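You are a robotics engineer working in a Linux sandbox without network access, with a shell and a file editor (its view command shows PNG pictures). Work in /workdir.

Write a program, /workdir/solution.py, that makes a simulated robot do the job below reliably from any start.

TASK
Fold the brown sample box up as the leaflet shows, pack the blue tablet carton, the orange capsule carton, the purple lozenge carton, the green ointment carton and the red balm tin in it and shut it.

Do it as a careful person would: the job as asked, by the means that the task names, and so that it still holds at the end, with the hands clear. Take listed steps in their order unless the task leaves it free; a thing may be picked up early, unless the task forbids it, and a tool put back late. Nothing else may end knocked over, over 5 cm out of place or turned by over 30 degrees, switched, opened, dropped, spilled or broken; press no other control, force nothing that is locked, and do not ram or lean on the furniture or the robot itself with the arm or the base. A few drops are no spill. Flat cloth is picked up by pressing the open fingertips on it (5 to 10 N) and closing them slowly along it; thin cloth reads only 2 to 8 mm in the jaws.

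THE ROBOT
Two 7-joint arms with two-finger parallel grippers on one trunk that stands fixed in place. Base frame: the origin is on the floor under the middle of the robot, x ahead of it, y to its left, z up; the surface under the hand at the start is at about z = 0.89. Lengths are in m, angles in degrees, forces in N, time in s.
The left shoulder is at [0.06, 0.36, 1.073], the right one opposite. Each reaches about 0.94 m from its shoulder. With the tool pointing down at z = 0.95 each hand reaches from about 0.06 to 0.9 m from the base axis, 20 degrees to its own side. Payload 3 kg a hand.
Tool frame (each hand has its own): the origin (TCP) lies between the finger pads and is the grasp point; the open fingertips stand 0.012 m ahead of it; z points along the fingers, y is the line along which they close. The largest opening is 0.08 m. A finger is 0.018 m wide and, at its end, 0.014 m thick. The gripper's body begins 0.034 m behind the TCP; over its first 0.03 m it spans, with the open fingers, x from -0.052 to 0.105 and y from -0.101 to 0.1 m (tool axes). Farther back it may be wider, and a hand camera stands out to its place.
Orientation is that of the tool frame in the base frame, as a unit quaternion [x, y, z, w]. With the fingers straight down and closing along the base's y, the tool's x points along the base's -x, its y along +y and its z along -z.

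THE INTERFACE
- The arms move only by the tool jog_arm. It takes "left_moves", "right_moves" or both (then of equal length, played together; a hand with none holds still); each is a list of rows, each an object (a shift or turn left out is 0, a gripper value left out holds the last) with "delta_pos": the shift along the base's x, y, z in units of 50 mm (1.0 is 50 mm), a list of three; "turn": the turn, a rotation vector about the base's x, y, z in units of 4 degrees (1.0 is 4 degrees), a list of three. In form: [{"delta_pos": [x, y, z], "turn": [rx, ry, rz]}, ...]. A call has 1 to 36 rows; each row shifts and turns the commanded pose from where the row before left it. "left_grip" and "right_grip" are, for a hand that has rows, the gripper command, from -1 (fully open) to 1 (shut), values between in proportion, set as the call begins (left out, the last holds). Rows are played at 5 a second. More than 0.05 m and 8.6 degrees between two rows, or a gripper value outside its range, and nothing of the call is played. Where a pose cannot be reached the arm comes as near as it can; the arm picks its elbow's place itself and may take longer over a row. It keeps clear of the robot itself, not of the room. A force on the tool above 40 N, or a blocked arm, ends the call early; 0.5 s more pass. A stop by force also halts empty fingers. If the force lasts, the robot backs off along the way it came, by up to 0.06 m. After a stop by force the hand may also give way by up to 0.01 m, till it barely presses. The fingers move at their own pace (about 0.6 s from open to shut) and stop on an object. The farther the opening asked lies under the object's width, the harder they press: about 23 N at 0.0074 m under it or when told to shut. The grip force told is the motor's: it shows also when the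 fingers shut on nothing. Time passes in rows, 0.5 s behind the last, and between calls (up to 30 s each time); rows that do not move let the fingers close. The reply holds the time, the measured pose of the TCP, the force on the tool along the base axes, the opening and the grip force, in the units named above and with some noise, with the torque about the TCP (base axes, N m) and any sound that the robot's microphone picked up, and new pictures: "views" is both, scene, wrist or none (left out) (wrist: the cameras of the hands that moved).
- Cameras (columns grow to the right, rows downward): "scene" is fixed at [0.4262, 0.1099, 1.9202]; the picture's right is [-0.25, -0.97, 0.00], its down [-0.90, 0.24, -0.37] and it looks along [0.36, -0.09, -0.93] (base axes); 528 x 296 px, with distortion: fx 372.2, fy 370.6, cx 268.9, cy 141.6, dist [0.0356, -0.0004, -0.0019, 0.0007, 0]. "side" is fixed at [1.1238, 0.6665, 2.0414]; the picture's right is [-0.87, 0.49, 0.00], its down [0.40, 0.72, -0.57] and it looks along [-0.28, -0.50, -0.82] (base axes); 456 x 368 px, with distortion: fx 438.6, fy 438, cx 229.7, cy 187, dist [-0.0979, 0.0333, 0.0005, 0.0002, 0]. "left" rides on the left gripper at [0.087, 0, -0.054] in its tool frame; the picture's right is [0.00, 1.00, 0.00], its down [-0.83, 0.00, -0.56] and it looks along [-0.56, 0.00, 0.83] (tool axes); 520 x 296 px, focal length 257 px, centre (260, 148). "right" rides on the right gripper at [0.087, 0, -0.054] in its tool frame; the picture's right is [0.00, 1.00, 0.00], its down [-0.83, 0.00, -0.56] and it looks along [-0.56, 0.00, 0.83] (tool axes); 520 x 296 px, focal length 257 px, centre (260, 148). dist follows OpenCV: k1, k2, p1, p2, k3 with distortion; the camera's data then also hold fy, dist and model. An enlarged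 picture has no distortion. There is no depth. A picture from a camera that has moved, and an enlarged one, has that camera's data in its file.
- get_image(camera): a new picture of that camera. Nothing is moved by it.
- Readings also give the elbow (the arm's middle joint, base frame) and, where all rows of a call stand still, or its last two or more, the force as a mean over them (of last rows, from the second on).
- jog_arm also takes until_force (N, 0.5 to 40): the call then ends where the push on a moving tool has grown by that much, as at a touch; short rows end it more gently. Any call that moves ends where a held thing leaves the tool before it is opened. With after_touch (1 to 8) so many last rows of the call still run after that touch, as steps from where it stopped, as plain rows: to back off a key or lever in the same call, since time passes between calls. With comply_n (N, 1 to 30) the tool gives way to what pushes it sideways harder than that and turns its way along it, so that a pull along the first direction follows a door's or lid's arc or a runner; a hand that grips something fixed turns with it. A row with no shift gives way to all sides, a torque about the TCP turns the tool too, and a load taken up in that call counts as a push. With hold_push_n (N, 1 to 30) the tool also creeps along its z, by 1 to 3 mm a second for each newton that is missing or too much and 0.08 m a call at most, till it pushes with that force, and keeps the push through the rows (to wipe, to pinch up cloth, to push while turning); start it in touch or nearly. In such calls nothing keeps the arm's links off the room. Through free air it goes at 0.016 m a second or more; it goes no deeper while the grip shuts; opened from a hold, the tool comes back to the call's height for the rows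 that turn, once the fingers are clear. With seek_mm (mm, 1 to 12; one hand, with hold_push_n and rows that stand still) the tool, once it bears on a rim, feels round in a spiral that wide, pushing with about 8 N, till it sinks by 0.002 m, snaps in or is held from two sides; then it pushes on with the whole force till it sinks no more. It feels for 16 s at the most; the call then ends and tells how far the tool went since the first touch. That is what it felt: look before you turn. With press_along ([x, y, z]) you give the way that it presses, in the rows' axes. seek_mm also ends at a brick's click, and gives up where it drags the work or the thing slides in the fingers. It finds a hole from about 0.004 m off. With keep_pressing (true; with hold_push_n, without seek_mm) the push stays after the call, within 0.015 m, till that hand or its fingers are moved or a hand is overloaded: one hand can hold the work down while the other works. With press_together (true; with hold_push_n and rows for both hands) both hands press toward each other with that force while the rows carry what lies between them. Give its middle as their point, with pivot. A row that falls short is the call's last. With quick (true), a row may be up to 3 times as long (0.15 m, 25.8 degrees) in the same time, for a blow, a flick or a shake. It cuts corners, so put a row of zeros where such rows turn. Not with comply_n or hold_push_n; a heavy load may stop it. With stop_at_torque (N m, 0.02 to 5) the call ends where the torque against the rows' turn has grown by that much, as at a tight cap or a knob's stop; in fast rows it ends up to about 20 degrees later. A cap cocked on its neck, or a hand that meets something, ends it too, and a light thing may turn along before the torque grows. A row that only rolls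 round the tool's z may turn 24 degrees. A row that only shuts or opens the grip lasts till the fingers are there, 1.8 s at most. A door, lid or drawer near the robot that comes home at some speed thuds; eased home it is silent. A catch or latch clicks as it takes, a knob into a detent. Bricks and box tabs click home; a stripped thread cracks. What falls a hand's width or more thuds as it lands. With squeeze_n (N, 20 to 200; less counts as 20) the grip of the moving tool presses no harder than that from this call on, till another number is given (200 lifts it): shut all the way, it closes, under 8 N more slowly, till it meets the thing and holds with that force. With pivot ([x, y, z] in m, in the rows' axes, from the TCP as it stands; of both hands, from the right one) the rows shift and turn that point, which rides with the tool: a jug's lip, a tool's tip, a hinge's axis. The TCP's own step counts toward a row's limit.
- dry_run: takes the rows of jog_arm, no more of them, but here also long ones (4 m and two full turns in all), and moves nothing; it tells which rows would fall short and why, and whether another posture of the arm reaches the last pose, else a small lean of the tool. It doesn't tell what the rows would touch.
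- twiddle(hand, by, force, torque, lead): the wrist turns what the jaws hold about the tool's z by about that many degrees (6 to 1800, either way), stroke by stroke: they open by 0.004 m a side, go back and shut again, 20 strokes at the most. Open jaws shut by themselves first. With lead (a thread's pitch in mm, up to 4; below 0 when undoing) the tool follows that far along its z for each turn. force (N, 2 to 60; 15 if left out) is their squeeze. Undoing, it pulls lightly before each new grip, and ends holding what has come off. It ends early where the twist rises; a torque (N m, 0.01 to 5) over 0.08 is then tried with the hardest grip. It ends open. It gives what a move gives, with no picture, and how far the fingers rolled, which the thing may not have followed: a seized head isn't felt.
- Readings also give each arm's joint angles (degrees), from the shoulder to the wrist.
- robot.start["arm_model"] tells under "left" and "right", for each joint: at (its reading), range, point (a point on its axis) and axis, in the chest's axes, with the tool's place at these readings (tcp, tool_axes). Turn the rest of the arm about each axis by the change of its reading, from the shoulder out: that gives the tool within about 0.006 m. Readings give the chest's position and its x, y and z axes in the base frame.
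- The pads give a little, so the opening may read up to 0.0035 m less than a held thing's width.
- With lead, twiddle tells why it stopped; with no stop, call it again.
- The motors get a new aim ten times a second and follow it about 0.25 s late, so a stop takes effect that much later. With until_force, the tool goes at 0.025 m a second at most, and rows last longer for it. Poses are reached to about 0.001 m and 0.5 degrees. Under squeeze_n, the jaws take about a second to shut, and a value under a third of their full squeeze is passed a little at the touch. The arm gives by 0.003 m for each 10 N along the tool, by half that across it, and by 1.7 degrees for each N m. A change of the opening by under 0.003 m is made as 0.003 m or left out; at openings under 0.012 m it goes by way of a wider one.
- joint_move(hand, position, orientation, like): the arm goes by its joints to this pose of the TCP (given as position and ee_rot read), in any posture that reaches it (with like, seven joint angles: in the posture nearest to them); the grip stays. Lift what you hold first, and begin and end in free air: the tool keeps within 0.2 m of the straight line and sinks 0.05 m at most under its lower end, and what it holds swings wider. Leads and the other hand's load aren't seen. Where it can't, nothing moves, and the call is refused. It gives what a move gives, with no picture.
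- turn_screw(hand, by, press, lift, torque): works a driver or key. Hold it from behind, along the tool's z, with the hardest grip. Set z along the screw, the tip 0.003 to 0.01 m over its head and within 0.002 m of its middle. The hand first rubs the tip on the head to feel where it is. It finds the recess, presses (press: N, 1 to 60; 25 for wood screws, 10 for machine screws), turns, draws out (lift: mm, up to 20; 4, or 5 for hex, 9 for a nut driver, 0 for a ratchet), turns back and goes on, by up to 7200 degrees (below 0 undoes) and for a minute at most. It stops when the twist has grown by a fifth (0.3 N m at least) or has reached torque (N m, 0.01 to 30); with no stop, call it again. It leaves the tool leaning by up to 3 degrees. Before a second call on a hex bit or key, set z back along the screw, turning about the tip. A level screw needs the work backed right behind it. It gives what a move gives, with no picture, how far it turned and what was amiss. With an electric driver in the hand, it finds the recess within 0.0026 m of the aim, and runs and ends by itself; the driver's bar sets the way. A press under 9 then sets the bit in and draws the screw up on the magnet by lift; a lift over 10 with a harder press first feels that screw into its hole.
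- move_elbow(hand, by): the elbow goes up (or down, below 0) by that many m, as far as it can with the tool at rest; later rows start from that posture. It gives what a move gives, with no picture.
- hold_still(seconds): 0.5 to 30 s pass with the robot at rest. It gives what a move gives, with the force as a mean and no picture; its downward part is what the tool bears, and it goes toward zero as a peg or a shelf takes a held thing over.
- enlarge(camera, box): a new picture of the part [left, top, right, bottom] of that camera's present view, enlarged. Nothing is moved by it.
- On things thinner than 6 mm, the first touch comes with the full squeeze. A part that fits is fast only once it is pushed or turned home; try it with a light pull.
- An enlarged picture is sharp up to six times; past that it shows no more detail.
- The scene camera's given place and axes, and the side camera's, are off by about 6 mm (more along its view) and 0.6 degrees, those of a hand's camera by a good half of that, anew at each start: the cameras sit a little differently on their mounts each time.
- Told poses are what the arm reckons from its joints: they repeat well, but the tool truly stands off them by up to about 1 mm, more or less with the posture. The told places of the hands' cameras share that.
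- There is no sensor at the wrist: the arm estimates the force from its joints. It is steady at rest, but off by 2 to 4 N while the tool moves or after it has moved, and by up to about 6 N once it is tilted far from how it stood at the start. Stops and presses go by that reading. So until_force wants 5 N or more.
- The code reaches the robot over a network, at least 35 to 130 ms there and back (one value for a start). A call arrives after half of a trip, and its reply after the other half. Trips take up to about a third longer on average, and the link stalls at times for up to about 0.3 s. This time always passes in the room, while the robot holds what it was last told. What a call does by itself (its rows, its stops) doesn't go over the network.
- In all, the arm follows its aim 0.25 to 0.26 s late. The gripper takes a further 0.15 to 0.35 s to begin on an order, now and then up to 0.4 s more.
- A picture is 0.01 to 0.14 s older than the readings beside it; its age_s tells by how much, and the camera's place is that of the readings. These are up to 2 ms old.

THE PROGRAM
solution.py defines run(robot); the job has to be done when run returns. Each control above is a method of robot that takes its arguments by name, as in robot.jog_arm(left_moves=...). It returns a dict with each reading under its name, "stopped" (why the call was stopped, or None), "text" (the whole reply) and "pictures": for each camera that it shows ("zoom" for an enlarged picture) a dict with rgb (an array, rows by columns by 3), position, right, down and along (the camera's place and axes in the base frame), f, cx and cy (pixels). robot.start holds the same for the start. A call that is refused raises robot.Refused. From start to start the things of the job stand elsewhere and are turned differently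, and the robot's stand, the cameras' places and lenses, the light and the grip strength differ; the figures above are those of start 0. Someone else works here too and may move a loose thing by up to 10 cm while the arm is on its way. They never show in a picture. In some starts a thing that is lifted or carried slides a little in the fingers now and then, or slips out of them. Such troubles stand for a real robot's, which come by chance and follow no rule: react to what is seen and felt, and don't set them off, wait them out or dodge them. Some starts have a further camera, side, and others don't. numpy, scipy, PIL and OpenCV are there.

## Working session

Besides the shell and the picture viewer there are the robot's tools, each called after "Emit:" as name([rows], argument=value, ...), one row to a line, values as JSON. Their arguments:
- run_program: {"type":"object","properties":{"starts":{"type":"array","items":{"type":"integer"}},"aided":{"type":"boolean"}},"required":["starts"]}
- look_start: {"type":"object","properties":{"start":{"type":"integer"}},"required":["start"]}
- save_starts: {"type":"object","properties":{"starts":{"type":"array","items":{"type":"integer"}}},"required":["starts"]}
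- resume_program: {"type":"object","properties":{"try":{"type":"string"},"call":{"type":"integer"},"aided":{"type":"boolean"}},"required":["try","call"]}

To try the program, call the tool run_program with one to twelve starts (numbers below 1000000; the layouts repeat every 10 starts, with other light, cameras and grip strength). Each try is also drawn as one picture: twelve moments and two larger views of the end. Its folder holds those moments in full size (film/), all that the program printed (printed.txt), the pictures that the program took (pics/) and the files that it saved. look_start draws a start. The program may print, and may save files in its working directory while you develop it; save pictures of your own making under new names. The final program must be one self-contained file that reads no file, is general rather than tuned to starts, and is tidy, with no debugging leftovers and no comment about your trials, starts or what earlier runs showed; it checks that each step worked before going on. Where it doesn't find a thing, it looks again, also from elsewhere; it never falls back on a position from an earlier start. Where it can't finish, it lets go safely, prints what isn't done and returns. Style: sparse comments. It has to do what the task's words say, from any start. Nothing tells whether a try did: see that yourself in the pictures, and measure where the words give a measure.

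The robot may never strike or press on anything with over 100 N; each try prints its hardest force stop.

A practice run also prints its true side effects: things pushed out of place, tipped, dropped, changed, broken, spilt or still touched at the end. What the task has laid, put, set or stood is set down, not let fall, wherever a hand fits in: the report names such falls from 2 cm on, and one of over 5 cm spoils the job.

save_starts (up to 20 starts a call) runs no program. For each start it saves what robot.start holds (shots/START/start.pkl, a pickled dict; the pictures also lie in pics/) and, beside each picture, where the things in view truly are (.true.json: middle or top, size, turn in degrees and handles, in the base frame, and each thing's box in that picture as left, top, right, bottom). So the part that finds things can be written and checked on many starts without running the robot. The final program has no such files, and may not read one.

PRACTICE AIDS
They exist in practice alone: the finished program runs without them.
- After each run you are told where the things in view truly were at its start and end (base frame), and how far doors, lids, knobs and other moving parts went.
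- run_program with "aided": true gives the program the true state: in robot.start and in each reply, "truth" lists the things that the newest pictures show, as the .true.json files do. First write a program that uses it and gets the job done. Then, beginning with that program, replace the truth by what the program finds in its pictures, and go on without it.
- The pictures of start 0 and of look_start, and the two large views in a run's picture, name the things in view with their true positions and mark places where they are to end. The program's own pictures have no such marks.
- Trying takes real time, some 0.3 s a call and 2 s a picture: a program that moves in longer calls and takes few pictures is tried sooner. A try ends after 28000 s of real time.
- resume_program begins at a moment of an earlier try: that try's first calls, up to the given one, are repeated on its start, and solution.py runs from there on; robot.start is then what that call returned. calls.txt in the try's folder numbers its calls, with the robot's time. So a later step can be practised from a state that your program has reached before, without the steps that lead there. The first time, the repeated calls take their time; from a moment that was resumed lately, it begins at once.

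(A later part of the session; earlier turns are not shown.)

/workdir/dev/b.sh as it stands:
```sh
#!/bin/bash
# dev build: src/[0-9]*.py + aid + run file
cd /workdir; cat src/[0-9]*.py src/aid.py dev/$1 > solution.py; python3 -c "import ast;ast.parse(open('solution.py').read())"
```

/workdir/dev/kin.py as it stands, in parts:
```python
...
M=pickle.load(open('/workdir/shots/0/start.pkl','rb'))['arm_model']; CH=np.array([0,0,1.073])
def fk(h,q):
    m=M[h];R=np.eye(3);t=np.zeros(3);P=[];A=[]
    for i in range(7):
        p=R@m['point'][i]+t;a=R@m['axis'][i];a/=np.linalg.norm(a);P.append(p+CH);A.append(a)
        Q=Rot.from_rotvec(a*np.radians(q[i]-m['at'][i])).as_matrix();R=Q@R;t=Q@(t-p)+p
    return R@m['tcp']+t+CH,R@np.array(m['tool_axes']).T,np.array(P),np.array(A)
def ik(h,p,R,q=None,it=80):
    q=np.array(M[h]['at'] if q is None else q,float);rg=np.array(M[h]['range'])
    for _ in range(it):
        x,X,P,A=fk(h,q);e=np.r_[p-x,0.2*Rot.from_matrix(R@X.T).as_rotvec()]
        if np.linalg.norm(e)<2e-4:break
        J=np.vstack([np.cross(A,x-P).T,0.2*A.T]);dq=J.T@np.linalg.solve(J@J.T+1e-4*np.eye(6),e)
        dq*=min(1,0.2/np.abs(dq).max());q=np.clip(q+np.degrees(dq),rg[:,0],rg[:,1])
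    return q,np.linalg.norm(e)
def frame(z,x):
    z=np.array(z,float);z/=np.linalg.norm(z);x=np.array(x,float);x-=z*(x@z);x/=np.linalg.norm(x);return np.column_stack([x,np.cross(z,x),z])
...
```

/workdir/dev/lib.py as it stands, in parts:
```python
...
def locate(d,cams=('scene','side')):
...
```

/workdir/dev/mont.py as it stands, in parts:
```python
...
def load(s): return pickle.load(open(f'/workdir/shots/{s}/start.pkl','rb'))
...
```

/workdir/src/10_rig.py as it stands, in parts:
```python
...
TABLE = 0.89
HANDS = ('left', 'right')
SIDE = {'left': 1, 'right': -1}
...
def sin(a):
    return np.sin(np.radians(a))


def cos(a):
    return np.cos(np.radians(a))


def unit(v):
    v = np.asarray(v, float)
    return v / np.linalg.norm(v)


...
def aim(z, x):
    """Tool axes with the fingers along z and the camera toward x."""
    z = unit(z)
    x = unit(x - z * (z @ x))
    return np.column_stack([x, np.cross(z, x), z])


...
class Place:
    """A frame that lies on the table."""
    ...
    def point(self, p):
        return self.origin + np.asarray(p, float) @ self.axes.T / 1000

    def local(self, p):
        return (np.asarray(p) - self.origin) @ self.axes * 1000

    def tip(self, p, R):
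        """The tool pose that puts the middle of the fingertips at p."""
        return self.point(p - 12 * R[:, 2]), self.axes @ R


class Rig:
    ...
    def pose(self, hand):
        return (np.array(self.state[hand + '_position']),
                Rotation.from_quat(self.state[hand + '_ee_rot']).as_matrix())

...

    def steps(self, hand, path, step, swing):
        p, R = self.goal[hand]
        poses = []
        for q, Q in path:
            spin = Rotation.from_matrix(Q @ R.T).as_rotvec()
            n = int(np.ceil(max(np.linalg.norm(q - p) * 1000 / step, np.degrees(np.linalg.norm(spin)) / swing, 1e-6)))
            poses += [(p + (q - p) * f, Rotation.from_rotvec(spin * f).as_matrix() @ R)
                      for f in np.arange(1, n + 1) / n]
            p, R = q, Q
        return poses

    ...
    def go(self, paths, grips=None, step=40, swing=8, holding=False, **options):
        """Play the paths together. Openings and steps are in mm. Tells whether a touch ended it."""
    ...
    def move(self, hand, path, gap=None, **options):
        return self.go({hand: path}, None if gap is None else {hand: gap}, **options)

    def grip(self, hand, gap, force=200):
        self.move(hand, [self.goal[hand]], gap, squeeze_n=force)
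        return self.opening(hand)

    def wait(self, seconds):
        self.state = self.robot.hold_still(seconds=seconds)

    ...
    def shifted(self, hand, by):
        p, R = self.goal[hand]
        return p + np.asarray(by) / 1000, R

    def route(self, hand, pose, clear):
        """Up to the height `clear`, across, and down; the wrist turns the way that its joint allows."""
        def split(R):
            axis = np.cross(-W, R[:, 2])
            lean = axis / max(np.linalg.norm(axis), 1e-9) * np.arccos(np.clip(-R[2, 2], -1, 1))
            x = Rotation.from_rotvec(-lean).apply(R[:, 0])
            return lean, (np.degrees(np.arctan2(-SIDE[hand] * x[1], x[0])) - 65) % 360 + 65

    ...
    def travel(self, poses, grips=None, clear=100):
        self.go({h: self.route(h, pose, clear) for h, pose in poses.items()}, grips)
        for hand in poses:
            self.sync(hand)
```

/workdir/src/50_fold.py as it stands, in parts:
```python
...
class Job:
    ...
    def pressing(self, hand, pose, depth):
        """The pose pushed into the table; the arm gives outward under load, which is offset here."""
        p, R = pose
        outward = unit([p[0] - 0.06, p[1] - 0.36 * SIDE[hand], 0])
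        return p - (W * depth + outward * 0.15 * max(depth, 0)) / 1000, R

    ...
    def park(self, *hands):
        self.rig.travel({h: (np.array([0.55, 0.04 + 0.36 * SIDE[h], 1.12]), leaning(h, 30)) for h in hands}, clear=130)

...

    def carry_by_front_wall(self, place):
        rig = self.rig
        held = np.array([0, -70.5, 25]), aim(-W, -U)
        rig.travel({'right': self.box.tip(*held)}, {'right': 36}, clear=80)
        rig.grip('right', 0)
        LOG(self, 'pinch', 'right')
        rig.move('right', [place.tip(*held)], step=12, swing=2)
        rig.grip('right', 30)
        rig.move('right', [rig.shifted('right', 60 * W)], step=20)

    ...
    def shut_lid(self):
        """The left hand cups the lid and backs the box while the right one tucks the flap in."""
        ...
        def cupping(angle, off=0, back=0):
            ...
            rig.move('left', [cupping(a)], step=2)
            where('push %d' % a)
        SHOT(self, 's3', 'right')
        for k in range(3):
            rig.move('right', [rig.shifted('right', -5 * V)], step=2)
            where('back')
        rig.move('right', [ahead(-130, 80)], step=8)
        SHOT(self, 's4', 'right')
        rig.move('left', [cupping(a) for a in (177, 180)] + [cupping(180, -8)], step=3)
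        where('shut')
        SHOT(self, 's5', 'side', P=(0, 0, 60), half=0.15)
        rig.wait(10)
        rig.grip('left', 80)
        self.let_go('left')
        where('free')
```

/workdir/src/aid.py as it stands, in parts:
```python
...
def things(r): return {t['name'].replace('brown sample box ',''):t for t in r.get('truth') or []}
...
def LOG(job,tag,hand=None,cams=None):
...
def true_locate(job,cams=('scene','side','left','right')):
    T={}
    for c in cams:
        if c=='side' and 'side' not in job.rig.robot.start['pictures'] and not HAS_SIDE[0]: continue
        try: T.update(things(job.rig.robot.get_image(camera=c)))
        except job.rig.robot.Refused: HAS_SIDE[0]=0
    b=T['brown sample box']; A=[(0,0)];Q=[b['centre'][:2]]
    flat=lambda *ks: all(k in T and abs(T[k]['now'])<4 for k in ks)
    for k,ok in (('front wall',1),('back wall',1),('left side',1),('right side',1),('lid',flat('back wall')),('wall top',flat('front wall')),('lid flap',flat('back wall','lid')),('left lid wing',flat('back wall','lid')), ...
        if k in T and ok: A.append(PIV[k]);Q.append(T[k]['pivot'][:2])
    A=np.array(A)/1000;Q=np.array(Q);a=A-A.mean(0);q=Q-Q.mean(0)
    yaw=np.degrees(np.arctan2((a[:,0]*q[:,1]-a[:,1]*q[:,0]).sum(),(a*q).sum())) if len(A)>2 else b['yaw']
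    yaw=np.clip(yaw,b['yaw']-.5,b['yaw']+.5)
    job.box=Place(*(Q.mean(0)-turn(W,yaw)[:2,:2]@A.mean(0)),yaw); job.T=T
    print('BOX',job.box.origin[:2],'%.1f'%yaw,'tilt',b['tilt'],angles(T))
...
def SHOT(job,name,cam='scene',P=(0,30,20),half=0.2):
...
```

View /workdir/view/blank.png

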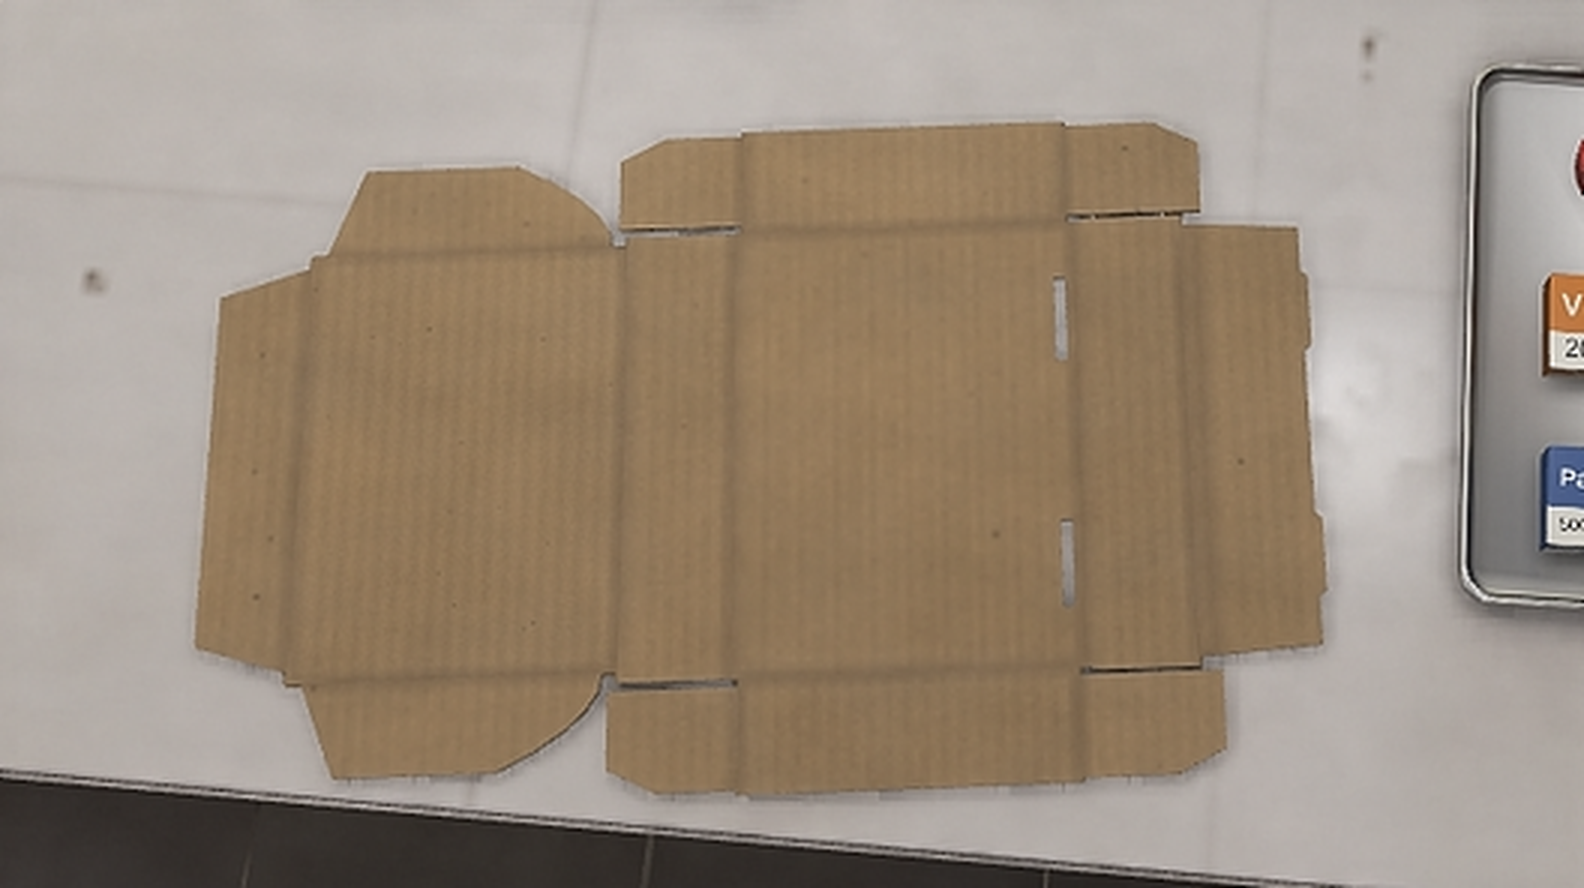

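```bash
cd /workdir && cat > dev/r2.py <<'EOF'
def run(robot):
    j=Job(robot); j.locate(); rig=j.rig; box=j.box
    R=aim(-W,-V)
    at=lambda d,u=0: j.pressing('right',box.tip(np.array([u,-64,50]),R),d)
    rig.travel({'right':at(-20)},{'right':70},clear=90)
    for d in (-4,0,2,5,9,13,16,-5):
        rig.move('right',[at(d)],step=3); rig.wait(1)
        LOG(j,'d%d'%d,'right',['right','scene'])
    rig.move('right',[at(-60)],step=20)
    rig.wait(10)
    LOG(j,'end','right',['right','scene'])
    rig.travel({'right':box.tip(np.array([50,40,90]),aim(-sin(40)*V-cos(40)*W,V))},clear=130)
    SHOT(j,'a','right')
EOF
dev/b.sh r2.py
```

```text
(no output)
```

Emit:
resume_program(try="027_start4", call=187, aided=true)

```text
start 4: the program ran to its end; ended at 354 s after 43 calls; force stops 0; side effects: none; picture: runs/036_start4/film.png
truly, at the start (base frame, m): brown sample box middle [0.714, -0.027, 0.891], turned 11.0 degrees; blue tablet carton middle [0.614, -0.345, 0.903], turned -86.0 degrees; brown sample box inside top [0.714, -0.025, 0.893], turned 11.0 degrees; orange capsule carton middle [0.689, -0.34, 0.903], turned -86.0 degrees; purple lozenge carton middle [0.937, 0.291, 0.903], turned -156.0 degrees; green ointment carton middle [0.971, 0.213, 0.904], turned -156.0 degrees; red balm tin middle [0.764, -0.335, 0.903], turned -86.0 degrees; brown sample box left lid wing middle [0.57, 0.143, 0.891], turned to 0.0 degrees (shut 90.0, open 0.0); steel sample tray middle [0.689, -0.34, 0.896], turned -86.0 degrees; brown sample box left back ear middle [0.578, 0.047, 0.891], turned to 0.0 degrees (shut 90.0, open 0.0); brown sample box left front ear middle [0.614, -0.147, 0.891], turned to -0.0 degrees (shut 90.0, open 0.0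); brown sample box lid middle [0.679, 0.16, 0.891], turned to -0.0 degrees (shut 90.0, open 0.0); brown sample box lid flap middle [0.662, 0.247, 0.891], turned to 0.0 degrees (shut 90.0, open 0.0); brown sample box inner wall middle [0.742, -0.175, 0.891], turned to -0.0 degrees (shut 90.0, open 0.0); brown sample box wall top middle [0.737, -0.149, 0.891], turned to -0.0 degrees (shut 90.0, open 0.0); brown sample box back wall middle [0.696, 0.07, 0.891], turned to -0.0 degrees (shut 90.0, open 0.0)
truly, at the end (base frame, m): brown sample box middle [0.618, 0.036, 0.892], turned 0.0 degrees; blue tablet carton middle [0.614, -0.345, 0.903], turned -86.0 degrees; brown sample box inside top [0.618, 0.038, 0.893], turned 0.0 degrees; orange capsule carton middle [0.689, -0.34, 0.903], turned -86.0 degrees; purple lozenge carton middle [0.937, 0.291, 0.903], turned -156.0 degrees; green ointment carton middle [0.971, 0.213, 0.904], turned -156.0 degrees; red balm tin middle [0.764, -0.335, 0.903], turned -86.0 degrees; brown sample box right side middle [0.715, 0.037, 0.915], turned to 89.2 degrees (shut 90.0, open 0.0); brown sample box right back ear middle [0.688, 0.11, 0.915], turned to 85.0 degrees (shut 90.0, open 0.0); brown sample box wall top middle [0.618, -0.035, 0.939], turned to 90.2 degrees (shut 90.0, open 0.0); brown sample box inner wall middle [0.618, -0.031, 0.915], turned to 88.9 degrees (shut 90.0, open 0.0); brown sample box front wall middle [0.618, -0.038, 0.915], turned to 89.4 degrees (shut 90.0, open 0.0); brown sample box back wall middle [0.617, 0.134, 0.892], turned to -0.2 degrees (shut 90.0, open 0.0); brown sample box left back ear middle [0.547, 0.109, 0.915], turned to 84.5 degrees (shut 90.0, open 0.0); brown sample box left side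 middle [0.521, 0.035, 0.915], turned to 89.2 degrees (shut 90.0, open 0.0); brown sample box lid middle [0.616, 0.226, 0.891], turned to 0.1 degrees (shut 90.0, open 0.0)
truly, parts that move: brown sample box left lid wing turns from 90 (shut) to 0 (open) degrees: 0 at the start, 0 to 0.2 on the way, 0.2 at the end; brown sample box left back ear turns from 90 (shut) to 0 (open) degrees: 0 at the start, 0 to 84.5 on the way, 84.5 at the end; brown sample box left front ear turns from 90 (shut) to 0 (open) degrees: -0 at the start, -0 to 89.6 on the way, 89.6 at the end; brown sample box lid turns from 90 (shut) to 0 (open) degrees: -0 at the start, -0 to 0.2 on the way, 0.1 at the end; brown sample box lid flap turns from 90 (shut) to 0 (open) degrees: 0 at the start, 0 to 0.2 on the way, 0.2 at the end; brown sample box inner wall turns from 90 (shut) to 0 (open) degrees: -0 at the start, -0 to 102.6 on the way, 88.9 at the end; brown sample box wall top turns from 90 (shut) to 0 (open) degrees: -0 at the start, -0 to 90.2 on the way, 90.2 at the end; brown sample box back wall turns from 90 (shut) to 0 (open) degrees: -0 at the start, -0.5 to -0 on the way, -0.2 at the end
BOX [0.6184 0.037 ] 0.5 tilt 0 NFe=89.6 NBe=84.5 front=89.6 top=76.2 inner=102.6
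  d-4 t=316 | R [  1 -64  54] e[1 0 0] F[0 0 2] o70.0 g0 | L [-63 356 227] e[0 0 0] F[0 0 0] o29.5 g0 | Ns=88.7 Fs=88.5 NBe=84.5 FBe=85.0 front=89.6 top=76.2 inner=102.6 
  d0 t=319 | R [  1 -64  52] e[1 0 2] F[0 0 3] o69.9 g0 | L [-64 356 227] e[0 0 0] F[0 0 0] o29.5 g0 | Ns=88.7 Fs=88.7 NBe=84.5 FBe=85.0 front=89.5 top=79.4 inner=99.6 
   ! jog_arm heard: click, click
  d2 t=322 | R [  0 -64  51] e[1 0 3] F[1 1 6] o69.9 g0 | L [-64 356 227] e[0 0 0] F[0 0 0] o29.5 g0 | Ns=88.7 Fs=88.7 NBe=84.5 FBe=85.0 front=89.4 top=80.5 inner=98.5 
  d5 t=324 | R [  0 -64  51] e[1 0 6] F[ 0  1 12] o69.9 g0 | L [-64 356 227] e[0 0 0] F[0 0 0] o29.5 g0 | Ns=88.7 Fs=88.7 NBe=84.5 FBe=85.0 front=89.5 top=80.5 inner=98.5 
  d9 t=327 | R [  0 -64  51] e[ 2  0 10] F[ 2  1 16] o69.9 g0 | L [-64 356 227] e[0 0 0] F[0 0 0] o29.5 g0 | Ns=88.8 Fs=88.8 NBe=84.5 FBe=85.0 front=89.4 top=81.9 inner=97.1 
  d13 t=330 | R [  1 -64  50] e[ 2  1 13] F[ 1  0 23] o69.9 g0 | L [-64 356 227] e[0 0 0] F[0 0 0] o29.5 g0 | Ns=89.1 Fs=89.1 NBe=84.5 FBe=85.0 front=89.6 top=88.2 inner=90.9 
  d16 t=333 | R [  0 -64  50] e[ 3  2 16] F[ 1  1 28] o69.9 g0 | L [-64 357 227] e[-1  0  0] F[0 0 0] o29.5 g0 | Ns=89.2 Fs=89.2 NBe=84.5 FBe=85.0 front=89.6 top=90.2 inner=88.9 
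  d-5 t=337 | R [  0 -64  55] e[0 0 0] F[0 0 0] o70.0 g0 | L [-63 356 227] e[0 0 0] F[0 0 0] o29.5 g0 | Ns=89.2 Fs=89.2 NBe=84.5 FBe=85.0 front=89.4 top=90.2 inner=88.9 
  end t=349 | R [  0 -64 110] e[0 0 0] F[ 1  1 -1] o70.0 g0 | L [-63 356 227] e[0 0 0] F[0 0 0] o29.5 g0 | Ns=89.2 Fs=89.2 NBe=84.5 FBe=85.0 front=89.4 top=90.2 inner=88.9
```

```bash
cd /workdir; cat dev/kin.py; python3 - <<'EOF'
import json,glob
for s in range(10):
    T={}
    for f in glob.glob(f'/workdir/shots/{s}/pics/*.true.json'):
        J=json.load(open(f)); J=J if isinstance(J,list) else J.get('things',J)
        for t in J: T[t['name']]=t
    print(s,[(k.split()[0],T[k]['centre'][:2],T[k]['yaw']) for k in T if 'sample box' not in k])
EOF
```

```text
import numpy as np,pickle
from scipy.spatial.transform import Rotation as Rot
M=pickle.load(open('/workdir/shots/0/start.pkl','rb'))['arm_model']; CH=np.array([0,0,1.073])
def fk(h,q):
    m=M[h];R=np.eye(3);t=np.zeros(3);P=[];A=[]
    for i in range(7):
        p=R@m['point'][i]+t;a=R@m['axis'][i];a/=np.linalg.norm(a);P.append(p+CH);A.append(a)
        Q=Rot.from_rotvec(a*np.radians(q[i]-m['at'][i])).as_matrix();R=Q@R;t=Q@(t-p)+p
    return R@m['tcp']+t+CH,R@np.array(m['tool_axes']).T,np.array(P),np.array(A)
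def ik(h,p,R,q=None,it=80):
    q=np.array(M[h]['at'] if q is None else q,float);rg=np.array(M[h]['range'])
    for _ in range(it):
        x,X,P,A=fk(h,q);e=np.r_[p-x,0.2*Rot.from_matrix(R@X.T).as_rotvec()]
        if np.linalg.norm(e)<2e-4:break
        J=np.vstack([np.cross(A,x-P).T,0.2*A.T]);dq=J.T@np.linalg.solve(J@J.T+1e-4*np.eye(6),e)
        dq*=min(1,0.2/np.abs(dq).max());q=np.clip(q+np.degrees(dq),rg[:,0],rg[:,1])
    return q,np.linalg.norm(e)
def frame(z,x):
    z=np.array(z,float);z/=np.linalg.norm(z);x=np.array(x,float);x-=z*(x@z);x/=np.linalg.norm(x);return np.column_stack([x,np.cross(z,x),z])
def chk(h,p,R,q0=None):
    q=np.array(M[h]['at'] if q0 is None else q0,float);x,X,_,_=fk(h,q);w=Rot.from_matrix(R@X.T).as_rotvec()
    for f in np.linspace(0,1,9)[1:]: q,e=ik(h,x+(np.array(p)-x)*f,Rot.from_rotvec(w*f).as_matrix()@X,q)
    P=fk(h,q)[2];return q.round(0),round(e*1000,1),round(np.linalg.norm(P[4]-P[0]),3)
if __name__=='__main__':
    for h,p,x in (('right',[0.745,0.01,0.904],[0,-1,0]),('right',[0.745,-0.02,0.904],[0,-1,0]),('left',[0.745,0.05,0.904],[0,1,0]),('left',[0.745,0.22,0.904],[0,1,0])):
        print(h,p,chk(h,p,frame([0,0,-1],x)))
0 [('blue', [0.653, -0.338], -91.0), ('orange', [0.728, -0.34], -91.0), ('purple', [0.944, 0.301], -166.0), ('green', [0.965, 0.219], -166.0), ('red', [0.803, -0.342], -91.0), ('steel', [0.728, -0.34], -91.0)]
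1 [('blue', [0.707, -0.325], -88.0), ('orange', [0.782, -0.322], -88.0), ('purple', [0.915, 0.279], -165.0), ('green', [0.937, 0.197], -165.0), ('red', [0.857, -0.319], -88.0)]
2 [('blue', [0.602, -0.33], -80.0), ('orange', [0.676, -0.317], -80.0), ('purple', [0.91, 0.277], -166.0), ('green', [0.931, 0.194], -166.0), ('red', [0.75, -0.305], -80.0), ('steel', [0.676, -0.317], -80.0)]
3 [('blue', [0.614, -0.298], -106.0), ('orange', [0.686, -0.318], -106.0), ('purple', [0.925, 0.254], -158.0), ('green', [0.957, 0.175], -158.0), ('red', [0.758, -0.338], -106.0)]
4 [('blue', [0.614, -0.345], -86.0), ('orange', [0.689, -0.34], -86.0), ('purple', [0.937, 0.291], -156.0), ('green', [0.971, 0.213], -156.0), ('red', [0.764, -0.335], -86.0), ('steel', [0.689, -0.34], -86.0)]
5 [('blue', [0.62, -0.293], -108.0), ('orange', [0.691, -0.316], -108.0), ('purple', [0.917, 0.295], -171.0), ('green', [0.929, 0.211], -171.0), ('red', [0.763, -0.339], -108.0), ('steel', [0.691, -0.316], -108.0)]
6 [('blue', [0.608, -0.305], -108.0), ('orange', [0.679, -0.329], -108.0), ('purple', [0.937, 0.244], 171.0), ('green', [0.924, 0.16], 171.0), ('red', [0.75, -0.353], -108.0)]
7 [('blue', [0.643, -0.346], -79.0), ('orange', [0.716, -0.332], -79.0), ('purple', [0.979, 0.236], 159.0), ('green', [0.948, 0.157], 159.0), ('red', [0.79, -0.318], -79.0), ('steel', [0.716, -0.332], -79.0)]
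8 [('blue', [0.626, -0.308], -94.0), ('orange', [0.701, -0.313], -94.0), ('purple', [0.971, 0.202], 170.0), ('green', [0.957, 0.119], 170.0), ('red', [0.776, -0.318], -94.0)]
9 [('blue', [0.674, -0.302], -89.0), ('orange', [0.749, -0.3], -89.0), ('purple', [0.95, 0.219], -179.0), ('green', [0.951, 0.134], -179.0), ('red', [0.824, -0.299], -89.0), ('steel', [0.749, -0.3], -89.0)]
```

```bash
cd /workdir && cat > dev/reach.py <<'EOF'
import sys; sys.path.insert(0,'/workdir/dev')
from kin import *
import json,glob
def test(h,xy,yaw,lean,off=0):
    d=np.array([np.cos(np.radians(yaw)),np.sin(np.radians(yaw)),0])
    z=d*np.sin(np.radians(lean))-np.array([0,0,1])*np.cos(np.radians(lean))
    R=frame(z,d); tip=np.array([*xy,0.894+0.004+0.009*np.sin(np.radians(lean))])-d*off
    p=tip-0.012*z
    m=M[h]; q=np.array(m['at'],float)
    q[6]+= (180-yaw) if h=='left' else -(yaw%360-180)
    best=None
    for q7 in np.linspace(m['range'][6][0]+5,m['range'][6][1]-5,8):
        q=np.array(m['at'],float); q[6]=q7
        q,e=ik(h,p,R,q,200)
        if best is None or e<best[1]: best=(q,e)
    q,e=best;P=fk(h,q)[2]
    return q.round(),round(e*1000,1),round(np.linalg.norm(P[4]-P[0]),3)
if __name__=='__main__':
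    print(M['left']['range']); print(np.round(M['left']['point'],4), M['left']['tcp'])
    for xy,yaw in (((0.979,0.236),-21),((0.971,0.213),24),((0.957,0.119),-10),((0.971,0.202),-10),((0.91,0.277),14)):
        for off in (0,0.02):
            for lean in (10,15,20,25,30,35,40,45,50,55):
                r=test('left',xy,yaw,lean,off)
                if r[1]<0.5: print(xy,yaw,off,lean,r); break
            else: print(xy,yaw,off,'none',r)
    for xy,yaw in (((0.857,-0.319),0),((0.857,-0.319),-90),((0.824,-0.299),-90),((0.782,-0.322),-90)):
        for lean in (0,5,10,15,20):
            r=test('right',xy,yaw,lean)
            if r[1]<0.5: print(xy,yaw,lean,r); break
        else: print(xy,yaw,'none')
EOF
time python3 dev/reach.py
```

```text
[[-164.0, 164.0], [-99.0, 99.0], [-164.0, 164.0], [6.0, 174.0], [-164.0, 164.0], [-33.0, 179.0], [-209.0, 119.0]]
[[ 0.06    0.36    0.    ]
 [ 0.06    0.36    0.    ]
 [-0.0042  0.3692  0.3093]
 [ 0.074   0.3489  0.3261]
 [ 0.4542  0.2514  0.3404]
 [ 0.4542  0.2514  0.3404]
 [ 0.5396  0.23    0.2334]] [0.5396, 0.23, 0.1334]
(0.979, 0.236) -21 0 45 (array([  -2.,   78.,   25.,   36.,  -13.,   25., -198.]), np.float64(0.0), np.float64(0.717))
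(0.979, 0.236) -21 0.02 35 (array([  -4.,   73.,   25.,   40.,  -17.,   36., -193.]), np.float64(0.0), np.float64(0.714))
(0.971, 0.213) 24 0 55 (array([  16.,   76.,  -13.,   35.,  -43.,   32., -108.]), np.float64(0.0), np.float64(0.718))
(0.971, 0.213) 24 0.02 40 (array([  13.,   76.,    0.,   31.,  -34.,   45., -125.]), np.float64(0.1), np.float64(0.719))
(0.957, 0.119) -10 0 45 (array([   8.,   78.,   20.,   35.,  -37.,   26., -159.]), np.float64(0.0), np.float64(0.718))
(0.957, 0.119) -10 0.02 35 (array([  10.,   71.,   12.,   42.,  -21.,   34., -165.]), np.float64(0.0), np.float64(0.713))
(0.971, 0.202) -10 0 40 (array([  10.,   77.,   -1.,   32.,    1.,   31., -181.]), np.float64(0.1), np.float64(0.719))
(0.971, 0.202) -10 0.02 30 (array([  10.,   76.,    0.,   30.,   -0.,   44., -180.]), np.float64(0.2), np.float64(0.719))
(0.91, 0.277) 14 0 15 (array([   0.,   69.,   17.,   38.,  -24.,   62., -153.]), np.float64(0.1), np.float64(0.716))
(0.91, 0.277) 14 0.02 10 (array([   5.,   65.,    5.,   42.,   -9.,   64., -156.]), np.float64(0.0), np.float64(0.713))
(0.857, -0.319) 0 0 (array([  -2.,   63.,   11.,   44.,  -10.,   74., -174.]), np.float64(0.0), np.float64(0.712))
(0.857, -0.319) -90 0 (array([ -2.,  63.,  11.,  44., -10.,  74., -84.]), np.float64(0.0), np.float64(0.712))
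(0.824, -0.299) -90 0 (array([ -2.,  51.,  11.,  65., -10.,  65., -81.]), np.float64(0.0), np.float64(0.68))
(0.782, -0.322) -90 0 (array([ 10.,  41.,  -9.,  82.,   7.,  57., -91.]), np.float64(0.0), np.float64(0.637))
real	0m20.253s
user	0m20.226s
sys	0m0.059s
```

```bash
cd /workdir
python3 - <<'EOF'
s=open('src/50_fold.py').read()
s=s.replace("""        rig.move('left', [cupping(a) for a in (177, 180)] + [cupping(180, -8)], step=3)""","""        rig.move('left', [cupping(a) for a in (177, 180)], step=3)""")
s=s.replace("""    def carry_by_front_wall(self, place):""","""    def seat_tabs(self):
        def above(depth):
            return self.pressing('right', self.box.tip(np.array([0, -64, 50]), aim(-W, -V)), depth)

        self.rig.travel({'right': above(-20)}, {'right': 70}, clear=80)
        self.rig.move('right', [above(-4), above(16)], step=4)
        self.rig.wait(1)
        LOG(self, 'seat', 'right')
        self.rig.move('right', [above(-5), above(-40)], step=10)

    def carry_by_front_wall(self, place):""")
open('src/50_fold.py','w').write(s)
EOF
cat > src/60_pack.py <<'EOF'


class Sample:
    def __init__(self, name, size, hand, grasp, route):
        self.name, self.size, self.hand, self.grasp = name, np.array(size, float), hand, grasp
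        self.route = [np.array([*spot, 3.0]) for spot in route]
        self.place, self.level = None, 0.0


def samples():
    """Each is held `grasp` from its middle, lowered at the first spot, set down at the second, pushed to the third."""
    return [Sample('blue tablet carton', (72, 42, 19), 'right', 0, [(-36, 22), (-42, 29), (-62, 29)]),
            Sample('orange capsule carton', (72, 42, 19), 'right', 0, [(36, 22), (42, 29), (62, 29)]),
            Sample('purple lozenge carton', (66, 38, 18), 'left', 22, [(6, 1), (20, 1), (20, 32)]),
            Sample('green ointment carton', (95, 27, 20), 'left', 30, [(-20, 8), (-22, 8)]),
            Sample('red balm tin', (47, 47, 19), 'right', 0, [(38, -36), (38, -31)])]


STAGE = Place(0.70, 0.28, 0)


class Packing(Job):
    def grasp_pose(self, item, place, level, lean):
        z = sin(lean) * U - cos(lean) * W
        return place.tip(np.array([-item.grasp, 0, level + 7 + 7 * sin(lean)]), aim(z, U))

    def least_lean(self, item):
        for lean in (0, 15, 20, 25, 30, 35, 40, 45):
            if self.rig.stretch(item.hand, self.grasp_pose(item, item.place, item.level, lean)) < 0.712:
                break
        return lean

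    def take(self, item):
        rig, hand = self.rig, item.hand
        self.find(item)
        lean = self.least_lean(item)
        p, R = self.grasp_pose(item, item.place, item.level, lean)
        rig.travel({hand: (p - 0.07 * R[:, 2], R)}, {hand: item.size[1] + 20}, clear=110)
        SHOT(self, 'hover%d' % rig.state['clock'], hand)
        rig.move(hand, [(p - 0.025 * R[:, 2], R)], step=20)
        hit = rig.move(hand, [(p, R)], step=5, until_force=8)
        LOG(self, 'at %s lean %d hit %d' % (item.name, lean, hit), hand)
        width = rig.grip(hand, 0, 25)
        LOG(self, 'grip', hand)
        rig.move(hand, [rig.shifted(hand, 25 * W - 15 * sin(lean) * item.place.axes[:, 0])], step=10, holding=True)
        LOG(self, 'lift', hand)
        SHOT(self, 'held%d' % rig.state['clock'], hand)
        return lean

    def set_down(self, item, pose):
        rig, hand = self.rig, item.hand
        rig.move(hand, [(pose[0] - 0.004 * W, pose[1])], step=2, until_force=5, holding=True)
        LOG(self, 'down', hand)
        rig.grip(hand, item.size[1] + 5)
        rig.move(hand, [rig.shifted(hand, 28 * W)], step=10)

    def pack(self, item):
        rig, hand, box = self.rig, item.hand, self.box
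        lean = self.take(item)
        if lean:
            rig.go({hand: rig.route(hand, self.grasp_pose(item, STAGE, 4, lean), 45)}, step=20, holding=True)
            self.set_down(item, self.grasp_pose(item, STAGE, 0, lean))
            self.take(item)

        def at(spot, height):
            return self.grasp_pose(item, Place(*box.point(spot)[:2], box.yaw + 90 * SIDE[hand]), 3 + height, 0)

        rig.go({hand: rig.route(hand, at(item.route[0], 56), 78)}, step=25, holding=True)
        SHOT(self, 'over%d' % rig.state['clock'], hand)
        hit = rig.move(hand, [at(item.route[0], 4), at(item.route[1], 4)], step=5, until_force=7, holding=True)
        LOG(self, 'low hit %d' % hit, hand)
        self.set_down(item, at(item.route[1], 0))
        if len(item.route) > 2:
            start, end = item.route[1:]
            way = unit(end - start)
            reach = (item.size[1] / 2 + 14) * abs(way[0]) + (item.size[0] / 2 + 9) * abs(way[1])
            R = aim(-W, SIDE[hand] * V)
            behind = start - (reach + 6) * way
            rig.move(hand, [box.tip(behind + 35 * W, R)] * 3, 0)
            hit = rig.move(hand, [box.tip(behind + 6 * W, R), box.tip(end - reach * way + 6 * W, R),
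                                  box.tip(end - (reach + 5) * way + 6 * W, R)], step=4, until_force=7)
            LOG(self, 'pushed hit %d' % hit, hand)
        rig.move(hand, [rig.shifted(hand, 90 * W)], step=20)
        SHOT(self, 'after%d' % rig.state['clock'], hand)
EOF
python3 - <<'EOF'
s=open('/workdir/src/10_rig.py').read()
s=s.replace("""    def steps(self, hand, path""","""    def stretch(self, hand, pose):
        \"\"\"How far the wrist is from the shoulder at that pose; 0.719 is the most.\"\"\"
        p, R = pose
        start = self.robot.start
        arm = (p - 0.207 * R[:, 2] - start['chest position'] - start['arm_model'][hand]['point'][0]) @ R
        return np.hypot(np.hypot(*arm[:2]) - 0.088, arm[2])

    def steps(self, hand, path""")
open('/workdir/src/10_rig.py','w').write(s)
s=open('/workdir/src/aid.py').read()
s+='''
def true_find(job,item):
    T={}
    for c in ('scene','side',item.hand): T.update(things(job.rig.robot.get_image(camera=c)))
    t=T[item.name]; want=0 if item.hand=='left' else -90
    yaw=want if 'tin' in item.name else (t['yaw']-want+90)%180-90+want
    item.place=Place(*t['centre'][:2],yaw); item.level=(t['foot_top_z'][0]-TABLE)*1000
    print('ITEM',item.name,t['centre'],t['yaw'],t['tilt'],job.box.local(t['centre']).round(1))
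Job.find=true_find
'''
open('/workdir/src/aid.py','w').write(s)
import pickle
S=pickle.load(open('/workdir/shots/0/start.pkl','rb')); print(S.keys()); print({k:v for k,v in S['pictures']['scene'].items() if k!='rgb'});print({k:v for k,v in S['pictures']['left'].items() if k!='rgb'})
EOF
cat > dev/r2.py <<'EOF'
def run(robot):
    j=Packing(robot); j.locate(); rig=j.rig
    import pickle
    if 'arm_model' not in robot.start: rig.robot.start=dict(robot.start,arm_model={h:{'point':[[0.06,0.36*SIDE[h],0]]} for h in HANDS})
    S=samples()
    for it in S:
        j.pack(it); j.park(it.hand); j.locate(); j.find(it)
    SHOT(j,'p',P=(0,0,20),half=0.15); SHOT(j,'q','side',P=(0,0,20),half=0.15)
    j.shut_lid(); j.park(*HANDS); rig.wait(10); j.locate()
    SHOT(j,'g',P=(0,0,20),half=0.15); SHOT(j,'h','side',P=(0,0,20),half=0.15)
EOF
dev/b.sh r2.py
```

```text
dict_keys(['stopped', 'text', 'clock', 'left_position', 'left_ee_rot', 'left_contact_force', 'left_ft_torque', 'left_opening', 'left_grip_force', 'left_joint angles', 'left_elbow', 'right_position', 'right_ee_rot', 'right_contact_force', 'right_ft_torque', 'right_opening', 'right_grip_force', 'right_joint angles', 'right_elbow', 'chest position', 'chest axes', 'pictures', 'arm_model'])
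{'position': array([0.4262, 0.1099, 1.9202]), 'right': array([-0.2532, -0.9674,  0.    ]), 'down': array([-0.8984,  0.2352, -0.3708]), 'along': array([ 0.3588, -0.0939, -0.9287]), 'f': 372.2, 'cx': 268.9, 'cy': 141.6, 'fy': 370.6, 'dist': array([ 0.0356, -0.0004, -0.0019,  0.0007,  0.    ]), 'model': 'radial', 'age_s': 0.074}
{'position': array([0.4527, 0.2306, 1.2604]), 'right': array([ 7.e-04,  1.e+00, -1.e-04]), 'down': array([ 8.259e-01, -5.000e-04,  5.637e-01]), 'along': array([ 5.637e-01, -5.000e-04, -8.259e-01]), 'f': 257.1, 'cx': 260.0, 'cy': 148.0, 'age_s': 0.026}
```

Emit:
resume_program(try="029_start4", call=336, aided=true)

```text
start 4: the program ran to its end; ended at 858 s after 333 calls; force stops 0; side effects: sb tray0 was pushed out of place; picture: runs/037_start4/film.png
truly, at the start (base frame, m): brown sample box middle [0.714, -0.027, 0.891], turned 11.0 degrees; blue tablet carton middle [0.614, -0.345, 0.903], turned -86.0 degrees; brown sample box inside top [0.714, -0.025, 0.893], turned 11.0 degrees; orange capsule carton middle [0.689, -0.34, 0.903], turned -86.0 degrees; purple lozenge carton middle [0.937, 0.291, 0.903], turned -156.0 degrees; green ointment carton middle [0.971, 0.213, 0.904], turned -156.0 degrees; red balm tin middle [0.764, -0.335, 0.903], turned -86.0 degrees; brown sample box left lid wing middle [0.57, 0.143, 0.891], turned to 0.0 degrees (shut 90.0, open 0.0); steel sample tray middle [0.689, -0.34, 0.896], turned -86.0 degrees; brown sample box left back ear middle [0.578, 0.047, 0.891], turned to 0.0 degrees (shut 90.0, open 0.0); brown sample box left front ear middle [0.614, -0.147, 0.891], turned to -0.0 degrees (shut 90.0, open 0.0); brown sample box lid middle [0.679, 0.16, 0.891],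 turned to -0.0 degrees (shut 90.0, open 0.0); brown sample box lid flap middle [0.662, 0.247, 0.891], turned to 0.0 degrees (shut 90.0, open 0.0); brown sample box inner wall middle [0.742, -0.175, 0.891], turned to -0.0 degrees (shut 90.0, open 0.0); brown sample box wall top middle [0.737, -0.149, 0.891], turned to -0.0 degrees (shut 90.0, open 0.0); brown sample box back wall middle [0.696, 0.07, 0.891], turned to -0.0 degrees (shut 90.0, open 0.0)
truly, at the end (base frame, m): brown sample box middle [0.571, -0.355, 0.891], turned 7.0 degrees; brown sample box inside top [0.571, -0.354, 0.893], turned 7.0 degrees; purple lozenge carton middle [0.641, -0.052, 0.899], turned -90.0 degrees; green ointment carton middle [0.58, -0.19, 0.9], turned -106.0 degrees; brown sample box lid middle [0.57, -0.349, 0.939], turned to 91.8 degrees (shut 90.0, open 0.0); brown sample box back wall middle [0.562, -0.281, 0.915], turned to 87.7 degrees (shut 90.0, open 0.0); brown sample box wall top middle [0.579, -0.426, 0.939], turned to 80.4 degrees (shut 90.0, open 0.0); brown sample box left lid wing middle [0.48, -0.363, 0.921], turned to 93.6 degrees (shut 90.0, open 0.0); brown sample box left side middle [0.475, -0.367, 0.915], turned to 89.1 degrees (shut 90.0, open 0.0); brown sample box lid flap middle [0.579, -0.418, 0.92], turned to 87.8 degrees (shut 90.0, open 0.0); brown sample box right back ear middle [0.632, -0.276, 0.915], turned to 89.4 degrees (shut 90.0, open 0.0); brown sample box right lid wing middle [0.661, -0.341, 0.921], turned to 94.2 degrees (shut 90.0, open 0.0); brown sample box inner wall middle [0.579, -0.422, 0.917], turned to 98.6 degrees (shut 90.0, open 0.0); brown sample box front wall middle [0.58, -0.429, 0.915], turned to 89.5 degrees (shut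 90.0, open 0.0); brown sample box right side middle [0.667, -0.344, 0.915], turned to 89.1 degrees (shut 90.0, open 0.0); steel sample tray middle [0.747, -0.458, 0.896], turned -58.0 degrees
truly, parts that move: brown sample box left lid wing turns from 90 (shut) to 0 (open) degrees: 0 at the start, 0 to 94.2 on the way, 93.6 at the end; brown sample box left back ear turns from 90 (shut) to 0 (open) degrees: 0 at the start, 0 to 90.1 on the way, 90.1 at the end; brown sample box left front ear turns from 90 (shut) to 0 (open) degrees: -0 at the start, -0 to 90.8 on the way, 89.6 at the end; brown sample box lid turns from 90 (shut) to 0 (open) degrees: -0 at the start, -0 to 91.8 on the way, 91.8 at the end; brown sample box lid flap turns from 90 (shut) to 0 (open) degrees: 0 at the start, 0 to 121.9 on the way, 87.8 at the end; brown sample box inner wall turns from 90 (shut) to 0 (open) degrees: -0 at the start, -0 to 99 on the way, 98.6 at the end; brown sample box wall top turns from 90 (shut) to 0 (open) degrees: -0 at the start, -0 to 80.4 on the way, 80.4 at the end; brown sample box back wall turns from 90 (shut) to 0 (open) degrees: -0 at the start, -0 to 90.5 on the way, 87.7 at the end
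| R [  0 -57  64] e[ 0 -1 -1] F[ 0 -7  0] o49.6 g0 | L [ 1 44 59] e[1 1 0] F[-2  5  1] o72.7 g2 | NFe=89.6 FBe=89.3 front=89.5 top=80.3 inner=98.7 back=86.7 lid=71.3 flap=114.8 Nw=94.1 Fw=94.5 
[-0.0143 -0.7564  1.    ]
  down t=814 | R [  1 -59  58] e[ 1 -1  0] F[ 1 -6  0] o49.6 g0 | L [ 1 44 55] e[1 1 3] F[-2  3  7] o72.7 g1 | NFe=89.6 FBe=89.3 front=89.5 top=80.3 inner=98.7 back=86.7 lid=74.4 flap=113.6 Nw=94.1 Fw=94.5 
[-0.0143 -0.7564  1.    ]
  push 167 t=815 | R [  0 -59  58] e[ 0 -1  0] F[ 1 -7  0] o49.6 g0 | L [ 1 44 53] e[1 1 4] F[1 4 7] o72.5 g2 | NFe=89.6 FBe=89.2 front=89.5 top=80.3 inner=98.7 back=86.0 lid=77.8 flap=114.6 Nw=94.1 Fw=94.5 
[-0.0143 -0.7564  1.    ]
  push 170 t=816 | R [  0 -60  58] e[ 0 -2  0] F[ 1 -8  0] o49.6 g0 | L [ 1 44 51] e[1 1 4] F[-2  6  9] o72.2 g1 | NFe=89.6 FBe=89.3 front=89.5 top=80.3 inner=98.7 back=86.3 lid=79.8 flap=118.1 Nw=94.0 Fw=94.4 
[-0.0143 -0.7564  1.    ]
  push 173 t=818 | R [  0 -60  57] e[ 0 -3 -1] F[ 1 -9 -1] o49.6 g0 | L [ 2 43 50] e[2 1 5] F[-2  7  9] o72.1 g0 | Fs=88.7 NFe=89.6 FBe=89.3 front=89.5 top=80.3 inner=98.7 back=86.3 lid=81.6 flap=121.9 Nw=93.9 Fw=94.3 
[ 0.9783 -0.8778  1.    ]
  back t=819 | R [  0 -64  58] e[ 0 -1  0] F[ 1 -4  1] o49.6 g0 | L [ 2 43 50] e[2 1 5] F[-1  4  8] o72.2 g0 | Fs=88.7 NFe=89.6 FBe=89.3 front=89.4 top=80.3 inner=98.7 back=86.6 lid=81.3 flap=110.3 Nw=93.9 Fw=94.3 
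[ 0.857  -1.8704  1.    ]
  back t=821 | R [ -1 -68  59] e[0 0 0] F[ 1 -3  5] o49.6 g0 | L [ 2 42 47] e[2 0 2] F[2 1 3] o72.2 g0 | Fs=88.7 NFe=89.6 FBe=89.3 front=89.5 top=80.4 inner=98.6 back=86.6 lid=84.8 flap=91.5 Nw=93.7 Fw=94.2 
[ 0.857  -1.8704  1.    ]
  back t=823 | R [ -2 -73  58] e[ 0  0 -1] F[ 2 -3  2] o49.6 g0 | L [ 1 42 46] e[1 0 1] F[1 0 3] o72.2 g1 | Fs=88.7 NFe=89.6 FBe=89.3 front=89.5 top=80.4 inner=98.6 back=86.6 lid=85.3 flap=91.3 Nw=93.7 Fw=94.2 
[ 0.857  -1.8704  1.    ]
  shut t=827 | R [   0 -134   71] e[ 0  0 -1] F[ 1 -2  2] o49.6 g0 | L [ 1 41 41] e[1 0 2] F[0 1 4] o72.2 g0 | Fs=89.0 NFe=89.6 FBe=89.4 front=89.5 top=80.4 inner=98.6 back=87.8 lid=91.0 flap=88.5 Nw=93.6 Fw=94.2 
[ 0.857  -1.8704  1.    ]
  free t=841 | R [   0 -134   71] e[ 0  0 -1] F[ 1 -3  2] o49.6 g0 | L [  1  59 134] e[1 0 0] F[ 0 -1  0] o79.9 g0 | Ns=89.1 Fs=89.1 FBe=89.4 front=89.5 top=80.4 inner=98.6 back=87.7 lid=91.8 flap=87.8 Nw=93.6 Fw=94.2 
[ 0.857  -1.8704  1.    ]
BOX [ 0.571  -0.3554] 6.9 tilt 0 Ns=89.1 Fs=89.1 FBe=89.4 front=89.5 top=80.4 inner=98.6 back=87.7 lid=91.8 flap=87.8 Nw=93.6 Fw=94.2
```

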